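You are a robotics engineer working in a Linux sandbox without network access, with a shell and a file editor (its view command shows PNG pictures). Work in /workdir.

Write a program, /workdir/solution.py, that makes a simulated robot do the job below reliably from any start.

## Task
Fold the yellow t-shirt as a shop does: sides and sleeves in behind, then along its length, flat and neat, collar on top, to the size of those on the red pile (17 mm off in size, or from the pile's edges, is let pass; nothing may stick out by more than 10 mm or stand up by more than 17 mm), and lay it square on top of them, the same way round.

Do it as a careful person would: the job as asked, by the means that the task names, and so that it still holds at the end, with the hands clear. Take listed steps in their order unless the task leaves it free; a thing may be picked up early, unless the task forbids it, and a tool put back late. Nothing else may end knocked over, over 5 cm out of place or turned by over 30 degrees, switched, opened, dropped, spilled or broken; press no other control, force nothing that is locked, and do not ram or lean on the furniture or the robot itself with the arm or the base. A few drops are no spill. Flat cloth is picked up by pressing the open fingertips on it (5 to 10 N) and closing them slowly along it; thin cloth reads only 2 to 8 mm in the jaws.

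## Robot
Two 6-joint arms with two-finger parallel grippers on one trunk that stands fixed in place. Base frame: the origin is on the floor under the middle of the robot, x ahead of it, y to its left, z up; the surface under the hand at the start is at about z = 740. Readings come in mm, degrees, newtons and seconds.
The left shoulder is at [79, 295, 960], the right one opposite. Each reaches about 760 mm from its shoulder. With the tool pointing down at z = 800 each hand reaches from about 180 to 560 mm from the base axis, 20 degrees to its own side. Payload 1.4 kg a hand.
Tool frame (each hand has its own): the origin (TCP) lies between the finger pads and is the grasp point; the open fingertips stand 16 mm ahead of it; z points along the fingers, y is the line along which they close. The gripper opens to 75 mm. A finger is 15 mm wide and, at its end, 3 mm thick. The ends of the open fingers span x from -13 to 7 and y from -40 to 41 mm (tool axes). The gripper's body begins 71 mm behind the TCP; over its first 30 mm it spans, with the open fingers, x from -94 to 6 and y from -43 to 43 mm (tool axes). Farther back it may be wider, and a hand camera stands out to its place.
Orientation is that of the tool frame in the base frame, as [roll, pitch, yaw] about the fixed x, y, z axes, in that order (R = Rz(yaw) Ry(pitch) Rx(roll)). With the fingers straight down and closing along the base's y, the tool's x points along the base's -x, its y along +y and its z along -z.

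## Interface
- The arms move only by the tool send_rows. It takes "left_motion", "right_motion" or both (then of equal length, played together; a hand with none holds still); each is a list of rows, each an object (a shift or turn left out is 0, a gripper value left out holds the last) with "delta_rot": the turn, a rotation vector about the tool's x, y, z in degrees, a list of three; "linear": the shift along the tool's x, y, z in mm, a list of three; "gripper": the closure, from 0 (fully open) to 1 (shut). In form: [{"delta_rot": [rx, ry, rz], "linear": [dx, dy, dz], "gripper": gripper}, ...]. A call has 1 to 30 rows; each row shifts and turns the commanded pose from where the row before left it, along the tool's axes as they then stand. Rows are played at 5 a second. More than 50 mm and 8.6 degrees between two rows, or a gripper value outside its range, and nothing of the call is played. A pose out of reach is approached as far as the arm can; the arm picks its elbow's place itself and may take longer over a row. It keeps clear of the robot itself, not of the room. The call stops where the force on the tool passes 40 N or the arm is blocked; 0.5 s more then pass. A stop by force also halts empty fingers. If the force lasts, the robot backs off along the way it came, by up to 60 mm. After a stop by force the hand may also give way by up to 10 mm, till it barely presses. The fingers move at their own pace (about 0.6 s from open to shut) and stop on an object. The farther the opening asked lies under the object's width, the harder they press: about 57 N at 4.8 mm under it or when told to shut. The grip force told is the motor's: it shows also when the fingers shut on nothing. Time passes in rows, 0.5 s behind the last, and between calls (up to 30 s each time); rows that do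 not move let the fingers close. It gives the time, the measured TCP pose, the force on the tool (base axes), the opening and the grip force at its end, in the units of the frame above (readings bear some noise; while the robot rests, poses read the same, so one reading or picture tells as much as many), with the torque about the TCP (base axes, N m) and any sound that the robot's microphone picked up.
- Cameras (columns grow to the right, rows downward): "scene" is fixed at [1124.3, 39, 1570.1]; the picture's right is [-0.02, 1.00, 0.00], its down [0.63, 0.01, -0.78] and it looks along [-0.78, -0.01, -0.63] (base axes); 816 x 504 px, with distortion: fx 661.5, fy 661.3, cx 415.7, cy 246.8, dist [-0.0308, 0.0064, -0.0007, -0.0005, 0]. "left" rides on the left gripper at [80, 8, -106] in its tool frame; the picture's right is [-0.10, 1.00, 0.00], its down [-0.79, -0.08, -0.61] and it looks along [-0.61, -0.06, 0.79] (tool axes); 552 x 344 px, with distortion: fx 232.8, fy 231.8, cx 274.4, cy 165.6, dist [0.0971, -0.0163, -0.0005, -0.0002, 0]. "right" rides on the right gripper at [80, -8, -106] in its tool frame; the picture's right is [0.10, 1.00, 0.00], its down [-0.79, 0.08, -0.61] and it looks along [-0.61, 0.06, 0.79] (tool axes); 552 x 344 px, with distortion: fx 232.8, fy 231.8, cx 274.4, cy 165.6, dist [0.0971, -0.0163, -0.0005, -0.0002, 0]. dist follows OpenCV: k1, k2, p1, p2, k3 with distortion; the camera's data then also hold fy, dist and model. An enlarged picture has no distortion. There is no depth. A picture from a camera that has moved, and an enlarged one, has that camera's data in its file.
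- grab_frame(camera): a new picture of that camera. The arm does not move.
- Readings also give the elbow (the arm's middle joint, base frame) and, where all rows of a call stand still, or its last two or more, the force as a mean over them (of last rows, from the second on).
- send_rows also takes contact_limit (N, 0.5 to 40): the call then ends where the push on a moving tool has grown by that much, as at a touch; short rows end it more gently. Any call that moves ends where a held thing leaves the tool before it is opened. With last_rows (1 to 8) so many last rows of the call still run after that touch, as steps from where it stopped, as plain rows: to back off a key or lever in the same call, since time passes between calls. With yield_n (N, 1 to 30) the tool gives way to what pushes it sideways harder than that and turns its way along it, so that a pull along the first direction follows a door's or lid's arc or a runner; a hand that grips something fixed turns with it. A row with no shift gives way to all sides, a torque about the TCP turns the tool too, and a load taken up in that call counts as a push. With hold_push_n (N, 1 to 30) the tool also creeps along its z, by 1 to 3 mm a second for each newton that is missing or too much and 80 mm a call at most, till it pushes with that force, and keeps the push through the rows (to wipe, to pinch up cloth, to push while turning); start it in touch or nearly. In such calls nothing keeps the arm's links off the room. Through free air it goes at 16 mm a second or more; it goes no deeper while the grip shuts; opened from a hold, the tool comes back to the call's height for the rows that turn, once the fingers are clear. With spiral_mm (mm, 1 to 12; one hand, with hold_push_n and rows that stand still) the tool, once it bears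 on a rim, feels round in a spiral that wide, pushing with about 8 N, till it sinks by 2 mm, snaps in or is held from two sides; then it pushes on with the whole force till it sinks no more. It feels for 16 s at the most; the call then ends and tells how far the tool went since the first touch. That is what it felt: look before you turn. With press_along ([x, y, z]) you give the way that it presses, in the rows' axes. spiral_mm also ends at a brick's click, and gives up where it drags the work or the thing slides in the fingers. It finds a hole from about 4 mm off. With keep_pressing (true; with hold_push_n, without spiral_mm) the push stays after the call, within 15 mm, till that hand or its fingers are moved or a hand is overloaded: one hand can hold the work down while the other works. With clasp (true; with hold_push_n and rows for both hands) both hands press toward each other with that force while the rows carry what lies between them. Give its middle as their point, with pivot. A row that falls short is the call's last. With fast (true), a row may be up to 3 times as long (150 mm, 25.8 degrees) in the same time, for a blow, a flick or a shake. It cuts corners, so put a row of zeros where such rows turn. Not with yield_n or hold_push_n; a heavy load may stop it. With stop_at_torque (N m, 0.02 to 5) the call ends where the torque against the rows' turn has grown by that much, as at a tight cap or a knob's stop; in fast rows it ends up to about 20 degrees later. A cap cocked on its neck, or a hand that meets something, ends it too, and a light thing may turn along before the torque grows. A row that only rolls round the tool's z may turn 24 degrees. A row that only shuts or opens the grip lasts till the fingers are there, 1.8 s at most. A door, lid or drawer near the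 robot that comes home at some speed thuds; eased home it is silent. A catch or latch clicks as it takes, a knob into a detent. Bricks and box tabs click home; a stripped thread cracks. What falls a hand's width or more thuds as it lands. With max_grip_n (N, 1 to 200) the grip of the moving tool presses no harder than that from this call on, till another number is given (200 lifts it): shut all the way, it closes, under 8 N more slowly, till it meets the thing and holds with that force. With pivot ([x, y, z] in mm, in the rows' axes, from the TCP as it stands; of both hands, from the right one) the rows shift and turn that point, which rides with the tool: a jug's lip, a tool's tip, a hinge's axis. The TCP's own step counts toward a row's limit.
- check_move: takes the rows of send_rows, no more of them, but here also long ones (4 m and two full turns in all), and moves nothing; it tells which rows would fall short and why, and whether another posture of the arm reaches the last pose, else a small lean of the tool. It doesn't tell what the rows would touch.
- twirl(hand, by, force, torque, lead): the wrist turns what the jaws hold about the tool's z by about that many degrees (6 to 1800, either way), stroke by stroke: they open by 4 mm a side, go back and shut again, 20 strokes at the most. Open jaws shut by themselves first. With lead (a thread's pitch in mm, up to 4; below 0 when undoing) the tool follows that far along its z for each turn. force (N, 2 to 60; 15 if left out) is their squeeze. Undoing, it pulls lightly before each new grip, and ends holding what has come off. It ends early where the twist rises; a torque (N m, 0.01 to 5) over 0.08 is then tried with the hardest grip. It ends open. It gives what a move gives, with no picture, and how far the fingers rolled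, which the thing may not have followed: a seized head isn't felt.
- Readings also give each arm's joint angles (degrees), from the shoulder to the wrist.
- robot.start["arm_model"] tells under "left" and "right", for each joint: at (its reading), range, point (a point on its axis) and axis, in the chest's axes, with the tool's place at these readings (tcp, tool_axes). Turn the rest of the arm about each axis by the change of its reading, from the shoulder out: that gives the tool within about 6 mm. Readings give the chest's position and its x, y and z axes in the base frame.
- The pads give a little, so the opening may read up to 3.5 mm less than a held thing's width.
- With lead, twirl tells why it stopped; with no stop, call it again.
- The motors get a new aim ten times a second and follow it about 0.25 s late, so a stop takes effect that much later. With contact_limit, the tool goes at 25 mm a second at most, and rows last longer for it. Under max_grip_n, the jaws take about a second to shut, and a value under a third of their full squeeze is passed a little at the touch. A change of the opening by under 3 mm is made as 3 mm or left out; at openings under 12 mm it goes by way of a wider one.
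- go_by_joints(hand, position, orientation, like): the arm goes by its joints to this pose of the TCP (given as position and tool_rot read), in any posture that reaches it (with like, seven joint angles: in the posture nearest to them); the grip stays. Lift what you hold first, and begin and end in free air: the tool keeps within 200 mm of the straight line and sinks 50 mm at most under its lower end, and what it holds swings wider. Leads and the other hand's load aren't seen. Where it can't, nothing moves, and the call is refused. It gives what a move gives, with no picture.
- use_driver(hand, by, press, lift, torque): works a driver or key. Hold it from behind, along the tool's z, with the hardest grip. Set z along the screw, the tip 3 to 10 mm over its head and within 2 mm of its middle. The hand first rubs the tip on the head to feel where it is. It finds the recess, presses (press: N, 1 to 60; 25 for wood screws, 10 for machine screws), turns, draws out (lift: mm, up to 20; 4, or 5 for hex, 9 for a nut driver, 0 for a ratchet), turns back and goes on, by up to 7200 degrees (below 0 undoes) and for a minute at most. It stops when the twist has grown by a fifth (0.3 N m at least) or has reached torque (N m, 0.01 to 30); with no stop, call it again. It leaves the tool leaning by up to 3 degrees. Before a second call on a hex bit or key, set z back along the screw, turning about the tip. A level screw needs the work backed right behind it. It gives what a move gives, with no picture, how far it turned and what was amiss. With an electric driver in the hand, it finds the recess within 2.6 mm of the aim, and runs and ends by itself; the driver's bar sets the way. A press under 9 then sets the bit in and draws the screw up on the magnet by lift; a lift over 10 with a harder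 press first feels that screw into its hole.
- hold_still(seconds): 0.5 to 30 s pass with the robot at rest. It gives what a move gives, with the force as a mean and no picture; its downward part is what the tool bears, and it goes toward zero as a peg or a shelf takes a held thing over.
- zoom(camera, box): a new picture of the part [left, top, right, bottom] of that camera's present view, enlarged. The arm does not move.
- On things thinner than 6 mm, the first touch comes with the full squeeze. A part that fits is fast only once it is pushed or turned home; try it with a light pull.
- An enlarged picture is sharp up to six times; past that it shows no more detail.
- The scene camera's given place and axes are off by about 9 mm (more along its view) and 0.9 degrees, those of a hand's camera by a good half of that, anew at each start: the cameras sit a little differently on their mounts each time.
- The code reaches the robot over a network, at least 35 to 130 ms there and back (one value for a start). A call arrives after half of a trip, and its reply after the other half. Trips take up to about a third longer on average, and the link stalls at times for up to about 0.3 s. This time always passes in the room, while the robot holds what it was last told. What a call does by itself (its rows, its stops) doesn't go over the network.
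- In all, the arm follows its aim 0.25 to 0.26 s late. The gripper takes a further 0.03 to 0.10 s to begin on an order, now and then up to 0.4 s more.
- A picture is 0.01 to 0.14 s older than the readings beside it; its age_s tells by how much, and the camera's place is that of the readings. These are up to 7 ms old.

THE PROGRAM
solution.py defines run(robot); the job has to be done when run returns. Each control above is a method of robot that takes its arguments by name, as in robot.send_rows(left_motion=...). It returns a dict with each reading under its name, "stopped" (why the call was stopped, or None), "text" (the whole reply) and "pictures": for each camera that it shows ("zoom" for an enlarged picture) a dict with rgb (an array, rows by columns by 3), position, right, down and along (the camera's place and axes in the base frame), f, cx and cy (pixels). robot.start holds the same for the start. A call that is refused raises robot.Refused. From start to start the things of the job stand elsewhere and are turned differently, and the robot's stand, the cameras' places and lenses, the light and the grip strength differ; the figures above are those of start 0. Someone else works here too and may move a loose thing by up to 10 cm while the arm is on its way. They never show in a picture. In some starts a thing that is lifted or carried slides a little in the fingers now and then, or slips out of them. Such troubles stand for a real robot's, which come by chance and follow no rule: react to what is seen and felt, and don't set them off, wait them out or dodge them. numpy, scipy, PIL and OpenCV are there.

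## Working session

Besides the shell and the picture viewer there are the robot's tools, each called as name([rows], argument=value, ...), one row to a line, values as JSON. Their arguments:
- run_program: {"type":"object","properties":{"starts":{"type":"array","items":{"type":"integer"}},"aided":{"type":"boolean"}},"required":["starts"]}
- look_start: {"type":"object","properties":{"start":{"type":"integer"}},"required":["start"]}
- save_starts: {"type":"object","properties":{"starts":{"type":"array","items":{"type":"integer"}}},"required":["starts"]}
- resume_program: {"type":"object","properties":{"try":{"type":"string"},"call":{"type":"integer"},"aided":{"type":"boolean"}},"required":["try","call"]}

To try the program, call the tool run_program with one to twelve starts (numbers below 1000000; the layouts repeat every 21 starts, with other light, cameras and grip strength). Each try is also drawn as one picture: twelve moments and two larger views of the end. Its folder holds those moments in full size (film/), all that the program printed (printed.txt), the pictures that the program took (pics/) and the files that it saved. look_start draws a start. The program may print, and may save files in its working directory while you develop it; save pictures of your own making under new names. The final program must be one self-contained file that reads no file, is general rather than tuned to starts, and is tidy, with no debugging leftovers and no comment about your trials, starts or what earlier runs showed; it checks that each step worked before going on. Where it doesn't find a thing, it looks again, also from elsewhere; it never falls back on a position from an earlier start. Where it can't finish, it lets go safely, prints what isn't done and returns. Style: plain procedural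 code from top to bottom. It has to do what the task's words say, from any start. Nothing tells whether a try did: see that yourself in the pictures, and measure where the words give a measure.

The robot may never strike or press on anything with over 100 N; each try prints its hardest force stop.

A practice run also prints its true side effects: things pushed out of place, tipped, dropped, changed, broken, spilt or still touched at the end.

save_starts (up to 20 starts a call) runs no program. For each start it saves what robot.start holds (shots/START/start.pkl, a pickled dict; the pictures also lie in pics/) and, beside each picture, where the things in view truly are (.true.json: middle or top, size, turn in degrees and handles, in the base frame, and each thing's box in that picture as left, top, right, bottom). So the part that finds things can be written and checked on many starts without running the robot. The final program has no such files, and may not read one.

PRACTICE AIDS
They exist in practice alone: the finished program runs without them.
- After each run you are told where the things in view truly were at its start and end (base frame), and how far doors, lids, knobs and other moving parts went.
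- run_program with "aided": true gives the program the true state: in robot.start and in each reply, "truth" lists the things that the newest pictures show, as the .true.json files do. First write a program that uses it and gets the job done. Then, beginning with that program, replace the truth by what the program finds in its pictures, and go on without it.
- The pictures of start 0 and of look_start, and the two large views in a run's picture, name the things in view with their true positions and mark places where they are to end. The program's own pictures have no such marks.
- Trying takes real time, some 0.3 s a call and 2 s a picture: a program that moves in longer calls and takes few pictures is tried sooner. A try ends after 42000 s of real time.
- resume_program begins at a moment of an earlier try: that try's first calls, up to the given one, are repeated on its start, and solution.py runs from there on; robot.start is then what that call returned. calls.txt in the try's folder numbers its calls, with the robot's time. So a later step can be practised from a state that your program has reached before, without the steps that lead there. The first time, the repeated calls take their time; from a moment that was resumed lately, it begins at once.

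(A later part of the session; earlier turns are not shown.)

```bash
cd /workdir/dev; cat parts/p4_spread.py parts/p5_fold.py
```

```text
# ---------------------------------------------------------------- spreading the shirt

LONGEST_HANG = 520.0


def find_pile(bot, near=None):
    seen = find_patch(bot, 2, bot.table_z + 33, near, "red pile")
    centre, size, angle = cv2.minAreaRect(seen.outline.astype(np.float32))
    pose = np.r_[centre, angle + 90 * (size[1] > size[0])]
    corners = to_table(pose, [[x * max(size) / 2, y] for x in (1, -1) for y in np.linspace(-0.4, 0.4, 17) * min(size)])
    shoulders_ahead = np.diff(map_value(seen.distance, corners).reshape(2, -1).mean(1))[0] < 0
    pose, size = measure_folded(seen, pose + [0, 0, 0 if shoulders_ahead else 180])
    bot.pile = SimpleNamespace(pose=pose, size=size, top=bot.table_z + 42)


def find_shirt(bot, near=None, height=3):
    return find_patch(bot, 1, bot.table_z + height, near, "yellow shirt")


def all_lays(bot):
    """Places on the table, each with every way to head for it: x, y and bearing."""
    lays = np.mgrid[0:860:20, -840:841:20, 0:360:7.5].reshape(3, -1).T
    return lays[(table_room(bot, lays[:, :2]) > 0) & (np.max([laying_room(bot, hand, lays[:, :2]) for hand in HANDS], 0) > -20)]


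def placed(lays, points):
    """Points given in the frames of many lays, as places on the table."""
    points = np.asarray(points, float)
    along = heading(lays[:, None, 2])
    return lays[:, None, :2] + along * points[:, :1] + along[..., ::-1] * [-1, 1] * points[:, 1:]


def two_grips_cost(bot, lays, points, hands=HANDS):
    """How hard it is to pinch two points of each lay at once, the first with one of these hands."""
    first, second = np.moveaxis(placed(lays, points), 1, 0)
    return np.min([ease(pinching_room(bot, hand, first), pinching_room(bot, OTHER[hand], second),
                        pair_room(bot, {hand: first, OTHER[hand]: second})) for hand in hands], 0)


def lift_and_lay(bot, first, lay, hang):
    """Places through which the middle of what is held goes up and is then drawn out toward `lay`, and the share of the way up."""
    top = lay[:2] - (hang - 10) * heading(lay[2])
    share = np.linspace(0, 1, 7)[1:, None]
    up = at_height(first + (top - first) * share ** 1.3, bot.table_z + (hang + 15) * (1 - (1 - share[:, 0]) ** 1.3))
    down = between(up[-1], at_height(lay[:2], bot.table_z + PINCH.drop), 7)
    return np.vstack([at_height(first, bot.table_z + 30), up, down]), np.r_[0, share[:, 0], np.ones(7)]


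def plan_draw_out(bot, grip):
    """The move that lifts the shirt at one grip and lays it out in a line, so that its lowest point trails."""
    lays = all_lays(bot)
    lying = [[-x, y] for x in (120, 300, 470) for y in (-90, 90)]
    lays = lays[lying_room(bot, placed(lays, lying)).min(1) > -60]
    top = placed(lays, [[10 - LONGEST_HANG, 0]])[:, 0]
    common = ease(lying_room(bot, placed(lays, lying)), off_platform(top) - 40) + length(top - grip[0]) / 1500
    common += sum(two_grips_cost(bot, lays, [[0, 0], [-far, side]]) for far, side in ((410, 40), (480, -40))) / 2
    options = []
    for hand in HANDS:
        cost = common + ease(laying_room(bot, hand, lays[:, :2]), pinching_room(bot, hand, grip[0][None]),
                             lifting_room(bot, hand, at_height(top, bot.table_z + LONGEST_HANG + 15)))
        options += [(cost[i], hand, lays[i]) for i in np.argsort(cost)[:40:13]]
    for cost, hand, lay in sorted(options, key=lambda option: option[0]):
        track, _ = lift_and_lay(bot, grip[0], lay, LONGEST_HANG)
        move = plan_move(bot, {hand: grip + (50,)}, {hand: track}, np.zeros(len(track)), 1000)
        if move.strain < UNFIT:
            move.lay, move.lying, move.cost = lay, to_table(lay, lying + [[20, 0], [-LONGEST_HANG, 0]]), cost
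            move.speeds = np.r_[150, [480] * 6, [380] * 5, 260, 260]
            return move


def plan_spread(bot, grips, span, hang, lying, wanted):
    """The move that lifts the shirt at two grips, stretches it and lays it out behind the hands.

    `lying` are points of the cloth in the frame of the lay. `wanted(lays, side)` gives the further cost of
    each lay, where the first grip ends on that side of it (1 left).
    """
    lays = all_lays(bot)
    lays = lays[lying_room(bot, placed(lays, lying)).min(1) > -50]
    options = []
    for side in (1, -1):
        ends, tops = (placed(lays, mirrored([x, side * span / 2])) for x in (0, 10 - hang))
        common = ease(lying_room(bot, placed(lays, lying)), off_platform(tops) - 25) + wanted(lays, side)
        for hands in (HANDS, HANDS[::-1]):
            ahead = 90 * SIDE[hands[0]]
            swing = wrap(lays[:, 2] + 90 * side - ahead) - wrap(bearing(grips[0][0] - grips[1][0]) - ahead)
            cost = common + 0.5 * (swing / 120) ** 2
            for places in ([grip[0][None] for grip in grips], np.moveaxis(tops, 1, 0), np.moveaxis(ends, 1, 0)):
                cost = cost + ease(pair_room(bot, dict(zip(hands, places))))
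            for i, hand in enumerate(hands):
                cost = cost + ease(pinching_room(bot, hand, grips[i][0][None]) + 10, laying_room(bot, hand, ends[:, i]),
                                   lifting_room(bot, hand, at_height(tops[:, i], bot.table_z + hang + 15)) + 10)
            options += [(cost[i], hands, side, lays[i], swing[i]) for i in np.argsort(cost)[:60:15]]
    for cost, hands, side, lay, swing in sorted(options, key=lambda option: option[0])[:6]:
        apart = grips[0][0] - grips[1][0]
        middles, share = lift_and_lay(bot, (grips[0][0] + grips[1][0]) / 2, lay, hang)
        halves = at_height(heading(bearing(apart) + swing * share) * (span * share + length(apart) * (1 - share))[:, None] / 2, 0)
        move = plan_move(bot, {hand: grip + (50,) for hand, grip in zip(hands, grips)},
                         dict(zip(hands, (middles + halves, middles - halves))), swing * share, 70)
        if move.strain < UNFIT:
            move.lay, move.side, move.lying, move.cost = lay, side, to_table(lay, lying), cost
            move.speeds = np.r_[150, [380] * 6, [330] * 5, 200, 200]
            return move


def plan_by_ends(bot, shirt, ends):
    """Spread a shirt that lies in a line by its two ends, of which the first is a cuff."""
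    span = length(ends[0] - ends[1]) - 2 * PINCH.inset + 30

    def wanted(lays, side):
        return (two_grips_cost(bot, lays, [[0, side * span / 2], [-270, -side * 110]])
                + two_grips_cost(bot, lays, mirrored([-310, 140]))) / 2

    lying = [[x, y] for x, half in ((10, 250), (-160, 200), (-310, 140)) for y in (half, -half)]
    return plan_spread(bot, [grip_at_tip(shirt, end) for end in ends], span, 320, lying, wanted)


def plan_by_sleeves(bot, shirt, tips):
    lying = [[x, y] for x, half in ((15, 240), (-160, 160), (-320, 155)) for y in (half, -half)]
    return plan_spread(bot, [grip_at_tip(shirt, tip) for tip in tips], 2 * (SLEEVE_TIP[1] - PINCH.inset) + 10, 325, lying,
                       lambda lays, side: two_grips_cost(bot, lays, mirrored([-305, 140])))


def plan_by_hem(bot, shirt, corners, face_up):
    """Lay the shirt out by its hem corners (first the left one, seen toward the collar), if it can be face down for folding."""
    def wanted(lays, side):
        again = 6 + two_grips_cost(bot, lays, mirrored([0, 140]))
        poses = np.c_[placed(lays, [[15 - SHIRT_LENGTH, 0]])[:, 0], lays[:, 2] + 180]
        if face_up is None:
            return (np.minimum(folding_cost(bot, poses).min(0), again) + again) / 2
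        return np.minimum(folding_cost(bot, poses).min(0), again) if (side > 0) == face_up else again + 2

    lying = np.vstack([mirrored(point) for point in HALF_SHIRT[[2, 5, 6, 8]]]) * [-1, 0.92] + [15 - SHIRT_LENGTH, 0]
    return plan_spread(bot, [grip_at_tip(shirt, corner) for corner in corners], 2 * HALF_WIDTH - 20, SHIRT_LENGTH - 15, lying, wanted)
# ---------------------------------------------------------------- folding

SCOOP = SimpleNamespace(lean=66.0, opening=60.0, depth=38.0, force=3.0)
# The two ways to fold along the length: where the strip is pinched, where that ends, and the bearing from the fold to the collar.
LENGTH_FOLDS = [(18 - SHIRT_LENGTH, -40.0, 0), (-34.0, 8 - SHIRT_LENGTH, 180)]


def plan_pull(bot, grips, ends, rises, end_height):
    """The move that pinches at one or two grips and carries each in an arc to its end."""
    share = np.linspace(0, 1, 9)[1:]
    tracks = [at_height(point + (end - point) * (1 - np.cos(np.pi * share[:, None])) / 2,
                        bot.table_z + end_height * share + rise * np.sin(np.pi * share))
              for (point, _), end, rise in zip(grips, ends, rises)]
    return plan_tracks(bot, grips, tracks)


def plan_tracks(bot, grips, tracks):
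    moves = [plan_move(bot, {hand: grip + (35,) for hand, grip in zip(hands, grips)}, dict(zip(hands, tracks)), np.zeros(len(tracks[0])), 25)
             for hands in itertools.permutations(HANDS, len(grips))]
    move = min(moves, key=lambda move: move.strain)
    move.speeds = 240
    return move if move.strain < UNFIT else None


def carrier(bot):
    return min(HANDS, key=lambda hand: length(bot.pile.pose[:2] - bot.arms[hand].root[:2]))


def stance_joints(bot, hand, stances):
    """Joint angles for rows of the tip's place and the hand's yaw, lean and roll."""
    return joints_for(bot.arms[hand], stances[..., :3], pointing_down(*np.moveaxis(stances[..., 3:], -1, 0)))


def scoop_stances(bot, poses, reach, roll):
    """Stances with the open jaws' lower fingertip on the table, so far along the x of these poses."""
    lean = np.radians(SCOOP.lean)
    tips = poses[..., :2] + (reach + SCOOP.opening / 2 * np.cos(lean)) * heading(poses[..., 2])
    return np.stack(np.broadcast_arrays(tips[..., 0], tips[..., 1], bot.table_z + 1 + SCOOP.opening / 2 * np.sin(lean),
                                        poses[..., 2], SCOOP.lean, roll), -1)


def folding_cost(bot, poses):
    """How hard it is to fold and pick up a shirt that lies face down at these poses, for each way to fold its length."""
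    def pull_cost(start, end):
        start, end = np.moveaxis(placed(poses, [start, end]), 1, 0)
        return np.min([ease(pinching_room(bot, hand, start), laying_room(bot, hand, end)) for hand in HANDS], 0)

    sides = sum(pull_cost([-160, side * 205], [-160, side * -25]) + 0.3 * pull_cost([-410, side * 135], [-410, side * 50])
                for side in (1, -1))
    costs = []
    for start, end, way in LENGTH_FOLDS:
        cost = sides + pull_cost([start, 0], [end, 0])
        fair = np.flatnonzero(cost < 8)
        folds = np.c_[placed(poses[fair], [[-SHIRT_LENGTH / 2, 0]])[:, 0], poses[fair, 2] + way]
        scooping = np.full(len(poses), 10.0)
        scooping[fair] = np.max([strain(bot, carrier(bot), stance_joints(bot, carrier(bot), scoop_stances(bot, folds, reach, 90)))
                                 for reach in (-45, 50)], 0) / 2 + ease(off_pile(bot, placed(folds, [[-60, 0]])) - 40)
        costs.append(cost + np.minimum(scooping, 10) + bot.bias * way / 180)
    return np.array(costs)


def leaning(bot, hand, tip, yaw, lean, roll):
    """The stance at a place whose lean is nearest to the wanted one without straining the arm."""
    leans = np.arange(-10.0, 90, 2)
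    stances = np.stack(np.broadcast_arrays(*tip, yaw, leans, roll), -1)
    return stances[np.argmin(strain(bot, hand, stance_joints(bot, hand, stances)) + ((leans - lean) / 25) ** 2)]


def plan_lay_on_pile(bot, fold, reach, turn_over):
    """Postures to take the folded shirt at its fold (a pose, x toward the collar) and to lay it on the pile."""
    hand, pile = carrier(bot), bot.pile
    root, hang = bot.arms[hand].root[:2], reach - SCOOP.depth
    yaws = [bearing(fold[:2] - root), bearing(pile.pose[:2] - root)]
    fold = np.r_[fold[:2], yaws[0] + wrap(fold[2] - yaws[0])]
    yaw = yaws[1] + wrap(pile.pose[2] - yaws[1])
    best = None
    for roll, margin in itertools.product((90, -90), (25, 0, -30, -60)):
        last_roll = -roll if turn_over else roll
        keys = [scoop_stances(bot, fold, SCOOP.depth, roll)]
        keys += [leaning(bot, hand, at_height(to_table(fold, [x, 0]), bot.table_z + z), fold[2], lean, roll)
                 for x, z, lean in ((70, 110, 50), (120, hang + 40, 25))]
        keys += [leaning(bot, hand, at_height(root + 400 * heading(middle), pile.top + hang + 50), middle, 0, r)
                 for middle, r in ((np.mean([yaws[0], np.mean(yaws)]), roll), (np.mean(yaws), last_roll))]
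        for share, lean in ((1.15, 20), (1, 25), (0.66, 38), (0.33, 50), (0, 62)):
            tip = to_table(pile.pose, [SCOOP.depth - pile.size[0] / 2 + min(share, 1) * (hang + margin), 0])
            keys.append(leaning(bot, hand, at_height(tip, pile.top + 24 + share * (hang - 10)), yaw, lean, last_roll))
        path = stance_joints(bot, hand, np.vstack([between(a, b, 3 + abs(b[5] - a[5]) / 30) for a, b in zip(keys, keys[1:])]))
        cost = strain(bot, hand, path).max() + (25 - margin) / 25
        if best is None or cost < best.cost:
            best = SimpleNamespace(hand=hand, cost=cost, path=path, keys=np.array(keys), roll=roll, fold=fold)
    return best


def scoop(bot, carry):
    """Slide the lower finger under the fold and close the jaws on it."""
    hand, arm = carry.hand, bot.arms[carry.hand]
    low = stance_joints(bot, hand, np.array([scoop_stances(bot, carry.fold, reach, carry.roll) for reach in (-22, -5, 15, SCOOP.depth)]))
    travel(bot, {hand: backed_off(bot, hand, low[0], 130), OTHER[hand]: PARKED}, SCOOP.opening)
    regain_aim(bot)
    path = [backed_off(bot, hand, low[0], 30)] + [pushing(arm, q, [0, 0, -SCOOP.force]) for q in low]
    if not play(bot, {hand: path}, speed=np.array([300, 100, 90, 90, 90])):
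        return False
    bot.robot.grab_frame(camera=hand); bot.robot.grab_frame(camera="scene"); print("  scooped to", tip_now(bot, hand), tip_pose(arm, low[-1])[0])
    return play(bot, {hand: [low[-1]] * 4}, [35, 0]) and holding(bot, hand)


def draw_back(bot, carry):
    """Open the jaws on the pile and draw the lower finger out."""
    last = carry.keys[-1]
    steps = [leaning(bot, carry.hand, last[:3] + at_height(-back * heading(last[3]), up), *last[3:])
             for back, up in ((0, 0), (1, 0), (25, 8), (55, 25), (60, 150))]
    play(bot, {carry.hand: stance_joints(bot, carry.hand, np.array(steps))}, [45], np.array([100, 100, 110, 150, 350]))
```

```bash
cd /workdir/dev; cat dbg.py rec.py show.py x2.py t_feas.py build.py py
```

```text
"""Development helpers: top-down pictures and replay of logged runs."""
import sys; sys.path.insert(0,'/workdir/dev')
from lib import *
from rec import *
from sheet import sheet
np.set_printoptions(precision=1,suppress=True,linewidth=220)
def top_grid(centre,size,res):
    g=np.mgrid[size/2:-size/2:-res,size/2:-size/2:-res]
    return np.moveaxis(g,0,-1)+centre
def top_px(p,centre,size,res): return np.round(((size/2-(np.asarray(p)[...,:2]-centre))/res)[...,::-1]).astype(np.int32)
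def top_view(bot,views,centre,size=800,res=1.5,z=None):
    P=at_height(top_grid(centre,size,res),z or bot.table_z+4).astype('f4'); acc=0; W=1e-12
    for v in views:
        C,A=camera_pose(bot,v); d=P-C
        ok=np.ones(v.rgb.shape[:2],'u1')
        if v.camera in HANDS and 'dist' in v.lens: ok[gripper_mask(v.camera)]=0
        ok=np.pad(ok[1:-1,1:-1],1); known=cv2.morphologyEx(v.masks.max(2),cv2.MORPH_CLOSE,disk(4))>0
        w=np.minimum(cv2.distanceTransform(ok*known,cv2.DIST_L2,3)/10,1)**3+1e-6*ok
        w=seen_at(bot,v,w.astype('f4'),P)*(-d[...,2]/length(d))**16
        im=v.rgb.astype('f4')*np.exp([bot.casts[v.camera][0],0,bot.casts[v.camera][1]]).astype('f4')
        g=v.masks[...,0]>0
        if g.sum()>500: im*=160/np.median(im[...,1][g])
        acc=acc+seen_at(bot,v,im,P)*w[...,None]; W=W+w
    return np.clip(acc/W[...,None],0,255).astype('u1')
def things(robot,name): return [t for t in robot.truth if name in t['name']]
class Replay:
    """Answers calls from a log, in order."""
    Refused=RuntimeError
    def __init__(s,run):
        s.L=[e for e in load('/workdir/runs/'+run) if not e[1].startswith('note')]; s.i=0; s.start=s._get()
    def _get(s):
        d=dict(s.L[s.i][3]); s.i+=1; d['pictures']={c:dec(p) for c,p in d['pictures'].items()}
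        if d.get('truth'): s.truth=d['truth']
        return d
    def note(s,*a,**k): pass
    def __getattr__(s,name):
        def call(**k):
            assert s.L[s.i][1]==name,(s.i,s.L[s.i][1],name)
            return s._get()
        return call
def slim(bot):
    return {k:v for k,v in vars(bot).items() if k in('errors','arms','scene_errors','table','table_z','pile','mounts','casts','fingertips')}|{'lenses':{h:{k:v for k,v in l.items() if k!='rgb'} for h,l in bot.lenses.items()}}
def pack(views): return [{k:(cv2.imencode('.png',x,[cv2.IMWRITE_PNG_COMPRESSION,1])[1] if k=='rgb' else x) for k,x in vars(v).items() if k!='masks'} for v in views]
def unpack(k):
    bot=SimpleNamespace(**k['bot']); views=[]
    for d in k['views']:
        v=SimpleNamespace(**d); v.rgb=cv2.imdecode(v.rgb,1); v.masks=colour_masks(v.rgb,bot.casts[v.camera]); views.append(v)
    return bot,views
def notes(run,name): return [(e[0],e[2]) for e in load('/workdir/runs/'+run) if e[1]=='note:'+name]
def start_no():
    import os; return int(os.getcwd().split('start')[-1].split('_')[0])
def keep(robot,bot,name,shirt,**k):
    robot.note('look',what=name,bot=slim(bot),views=[{a:b for a,b in vars(v).items() if a not in('masks','rgb')} for v in shirt.views],outline=shirt.outline,truth=robot.truth,**k)
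    y=things(robot,'yellow')
    print('LOOK',name,'area',len(shirt.points)*4,y[0] if y else None,flush=True)
def looks(run):
    """(name,bot,views,note) for each kept look; pictures are matched by camera place."""
    L=load('/workdir/runs/'+run); pics={}; out=[]
    for n,name,k,d in L:
        for c,p in d.get('pictures',{}).items(): pics[c,tuple(np.array(p['position'],float))]=p
        if name=='note:look':
            bot=SimpleNamespace(**k['bot']); views=[]
            for x in k['views']:
                v=SimpleNamespace(**x); v.rgb=dec(pics.get((v.camera,tuple(v.told[0]))))['rgb']; v.masks=colour_masks(v.rgb,bot.casts[v.camera]); views.append(v)
            out.append((k['what'],bot,views,dict(k,n=n)))
    return out
def resumed(robot,run,what):
    """The bot as it was kept in an earlier run, with a known aim."""
    k=[e[2] for e in load('/workdir/runs/'+run) if e[1]=='note:look' and (e[2]['what']==what or e[0]==what)][-1]
    bot=SimpleNamespace(**k['bot'],robot=robot,reply=robot.start,views=[None]*50,aim_lost=set(HANDS),lookouts={h:lookouts(h) for h in HANDS})
    if 'left_position' not in bot.reply: bot.reply=robot.hold_still(seconds=0.5)
    bot.aim={h:read_joints(bot.reply,h) for h in HANDS}; regain_aim(bot)
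    return bot,k
def variant():
    import os
    for i in range(100):
        try: os.mkdir(f'/tmp/variant/{i}'); return i
        except FileExistsError: pass
def guarded(f):
    def run(robot):
        import traceback
        try: f(Rec(robot))
        except Exception: traceback.print_exc(file=sys.stdout)
        print('cpu',time.process_time(),time.strftime('%H:%M:%S')); print(' '*3000)
    return run
def close_up(bot,hand,tag=''):
    bot.robot.grab_frame(camera=hand)
"""Development wrapper: logs calls and keeps pictures with the readings beside them."""
import time, pickle, cv2, numpy as np, os
class Rec:
    def __init__(s,robot,verbose=True):
        s._r=robot; s.start=robot.start; s.Refused=robot.Refused; s.n=0; s.t0=time.time(); s.last=robot.start; s.verbose=verbose
        s.truth=robot.start.get('truth')
        s.f=open('log.pkl','wb'); s._keep('start',{},robot.start)
        print('wall start',time.strftime('%H:%M:%S'))
    def _keep(s,name,k,r):
        d={a:b for a,b in r.items() if a!='pictures'}
        d['pictures']={c:dict(p,rgb=cv2.imencode('.png',p['rgb'],[cv2.IMWRITE_PNG_COMPRESSION,1])[1]) for c,p in r.get('pictures',{}).items()}
        pickle.dump((s.n,name,k,d),s.f); s.f.flush()
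    def note(s,name,**k):
        pickle.dump((s.n,'note:'+name,k,{}),s.f); s.f.flush()
    def __getattr__(s,name):
        def call(**k):
            t=time.time(); s.n+=1
            r=getattr(s._r,name)(**k)
            s._keep(name,k,r)
            if r.get('truth'): s.truth=r['truth']
            if 'time_s' in r:
                s.last=r
                if s.verbose:
                    ex=[f'{a}: {b}' for a,b in r.items() if 'reach' in a or 'sound' in a or 'heard' in a]
                    print(f"  #{s.n} {name} t={r['time_s']} real={time.time()-t:.0f}/{time.time()-s.t0:.0f}",*[f"{h[0].upper()} {r[h+'_position']} F{r[h+'_force']} w{r[h+'_gripper_width']}" for h in('left','right')],r['stopped'] or '',*ex,flush=True)
            return r
        return call
def load(path):
    out=[]
    with open(path+'/log.pkl','rb') as f:
        while True:
            try: e=pickle.load(f)
            except Exception: break
            out.append(e)
    return out
def dec(p): return dict(p,rgb=cv2.imdecode(p['rgb'],1)) if p['rgb'].ndim<3 else p
"""show.py run [starts] : top-down pictures of all kept looks"""
from dbg import *
import glob,os
def draw(name,bot,views,k,size=760,res=2.0,centre=None):
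    o=k['outline']; c=(o.max(0)+o.min(0))/2 if centre is None else centre
    im=top_view(bot,[v for v in views if v.camera!='scene'] ,c,size,res).copy()
    for t in k.get('truth') or []:
        if 'yellow' in t['name'] and 'own_corners' in t:
            for p,col in zip(t['own_corners']+[t['neck']],[(0,0,255),(0,200,255),(255,0,0),(255,0,255),(255,255,255)]):
                cv2.circle(im,tuple(top_px(np.array(p),c,size,res).tolist()),3,col,1,cv2.LINE_AA)
    for line in k.get('lines',[]): cv2.polylines(im,[top_px(np.array(line),c,size,res)],False,(0,0,0),1,cv2.LINE_AA)
    for p in k.get('marks',[]): cv2.drawMarker(im,tuple(top_px(np.array(p),c,size,res).tolist()),(0,0,0),cv2.MARKER_CROSS,7)
    return im
if __name__=='__main__':
    ims=[];lab=[]; opt=dict(a.split('=') for a in sys.argv[2:] if '=' in a); S=[a for a in sys.argv[2:] if '=' not in a]
    runs=[r for a in sys.argv[1].split(',') for r in ([f'{a}_start{s}' for s in S] or sorted((os.path.basename(p) for p in glob.glob(f'/workdir/runs/{a}_*')),key=lambda r:int(r.split('start')[1].split('_')[0])))]
    for r in runs:
        for name,bot,views,k in eval('looks(r)[%s]'%opt.get('k',':')):
            ims.append(draw(name,bot,views,k,int(opt.get('size',700)),float(opt.get('res',2.2)))); lab.append(f"{r.split('start')[1]} #{k['n']} {name}")
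    sheet(ims,'/workdir/view/a.png',int(opt.get('cols',6)),labels=lab)
import os; os.environ["OPENBLAS_NUM_THREADS"]="1"
import sys; sys.path.insert(0,'/workdir/dev')
from dbg import *
def do(bot,move,speed,mid=None):
    print('MOVE strain',move.strain,{h:(tip_pose(bot.arms[h],move.starts[h])[0],tip_pose(bot.arms[h],move.paths[h][-1])[0]) for h in move.paths})
    if move.strain>=UNFIT: raise GiveUp('unfit')
    ok=pinch(bot,move.starts)
    for h in move.paths: bot.robot.grab_frame(camera=h); print('  got',h,tip_now(bot,h))
    if ok:
        ok=play(bot,move.paths,speed=speed) and all(holding(bot,h) for h in move.paths)
        bot.robot.grab_frame(camera='scene')
        for h in move.paths: bot.robot.grab_frame(camera=h); print('  laid',h,tip_now(bot,h))
    let_go(bot,move.paths); print('  carried',ok)
    return ok
def look(bot,name,near,**k):
    s=find_shirt(bot,near); keep(bot.robot,bot,name,s,**k); return s
LAY=np.r_[150,[380]*6,[330]*5,200,200]
@guarded
def run(robot):
    v=variant(); print('variant',v,robot.start.keys())
    if v==0:
        bot,k=resumed(robot,'007_start1',111); s=look(bot,'before',k['outline'])
        pose,share=match_rim(s,TOP_RIM)
        grips=[(to_table(pose,[-54,135*sg]),pose[2]-20*sg) for sg in (1,-1)]
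        lay=np.array([285.,60,180])
        do(bot,two_hand_lay(bot,grips,lay,-1,285,385,390),LAY)
    else:
        bot,k=resumed(robot,'007_start1',128); s=look(bot,'before',k['outline'])
        pose,share=match_rim(s,HEM_RIM)
        grips=[grip_at_tip(s,s.outline[length(s.outline-to_table(pose,[-420,162*sg])).argmin()]) for sg in (1,-1)]
        lay=np.array([630.,60,0])
        do(bot,two_hand_lay(bot,grips,lay,-1,295,430,390),LAY)
    s=look(bot,'laid',to_table(lay,[[x,y] for x in (0,-200,-400) for y in (-200,0,200)]))
    pose,share=match_rim(s,BODY_RIM); print('flat',pose,share)
    F=90
    for sg in (1,-1):
        pts=[[-140,205*sg],[-392,134*sg]]
        for i,p in enumerate(pts if sg>0 else pts[::-1]):
            p=np.array(p,float); e=np.array([p[0],2*F*sg-p[1]]); g=to_table(pose,p)
            d=map_value(s.distance,g[None])[0]
            if d>-8:
                inner=s.points[map_value(s.distance,s.points)<-15]; g=inner[length(inner-g).argmin()]
            do(bot,plan_pull(bot,[(g,pose[2]+90)],[to_table(pose,e)],[12+0.6*(abs(p[1])-F)],16),200)
            s=look(bot,f'fold {sg} {p}',s.outline,lines=[to_table(pose,SHIRT_CORNERS)],marks=[g,to_table(pose,e)])
from dbg import *
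import pickle
lay=pickle.load(open('/workdir/dev/layouts.pkl','rb'))
def fake(s):
    t=lay[s]['red'][0] if lay[s]['red'] else dict(centre=[720,-101],yaw=-45)
    return SimpleNamespace(arms=AS_TOLD,table=lay[s]['table'],table_z=740.,bias=0,pile=SimpleNamespace(pose=np.r_[t['centre'][:2],t['yaw']+90.],size=np.array([220.,184]),top=782.))
def blob(tips):
    p=np.zeros(MAP_SHAPE,'u1'); cv2.fillPoly(p,[np.round((np.array(tips)-MAP_ORIGIN)/CELL)[:,::-1].astype(np.int32)],1); return shape_of(p>0)
def show(n,m): print(f' {n}:',None if m is None else f'{m.lay} c{m.cost:.1f} s{m.strain:.1f}',end=';')
if __name__=='__main__':
  for s in map(int,sys.argv[1:]):
    bot=fake(s); t=time.time(); print(s,end=' ')
    m=plan_draw_out(bot,(np.array(lay[s]['yellow'][:2],float),0.)); show('draw',m)
    if not m: print(); continue
    o=to_table(m.lay,[[15,0],[-200,90],[-480,0],[-200,-90]]); m=plan_by_ends(bot,blob(o),o[[0,2]]); show('ends',m)
    if not m: print(); continue
    o=to_table(m.lay,np.array([[0,255],[0,-255],[-285,-120]])*[1,m.side]); m=plan_by_sleeves(bot,blob(o),o[[0,2]]); show('sleeves',m)
    if not m: print(); continue
    o=to_table(m.lay,[[-320,155],[-320,-155],[0,-155],[0,155]])
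    for face in (True,False):
        h=plan_by_hem(bot,blob(o),o[:2],face); show(f'\n     hem up={face}',h)
        if h:
            pose=np.r_[to_table(h.lay,[15-SHIRT_LENGTH,0]),h.lay[2]+180]; c=folding_cost(bot,pose[None])[:,0]; way=c.argmin()
            cr=plan_lay_on_pile(bot,np.r_[to_table(pose,[-215,0]),pose[2]+180*way],222,way==0)
            print(' side',h.side,'fold',c,'carry',round(cr.cost,1),cr.keys[-5:,4],end='')
    print('  t',round(time.time()-t))
import glob,sys
src='\n\n'.join(open(f).read() for f in sorted(glob.glob('/workdir/dev/parts/p*.py')))
open('/workdir/dev/lib.py','w').write(src)
if len(sys.argv)>1: open('/workdir/solution.py','w').write(src+''.join('\n\n'+open(f).read() for f in sys.argv[1:] if f!='final'))
#!/bin/sh
PYTHONPATH=$PYTHONPATH:/workdir/dev exec python3 "$@"
```

```bash
cd /workdir; dev/py dev/show.py 009 size=760 res=1.6 cols=3; cp view/a.png view/b.png; dev/py dev/show.py 007 1 2 4 5 6 7 size=760 res=2.6 cols=6; ls runs/009_start1 runs/009_start1/film
```

```text
runs/009_start1:
calls.txt
film
film.png
log.pkl
pics
printed.txt
solution.py

runs/009_start1/film:
00_114s.png
01_127s.png
02_139s.png
03_146s.png
04_156s.png
05_176s.png
06_184s.png
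07_197s.png
08_213s.png
09_214s.png
10_229s.png
11_235s.png
```

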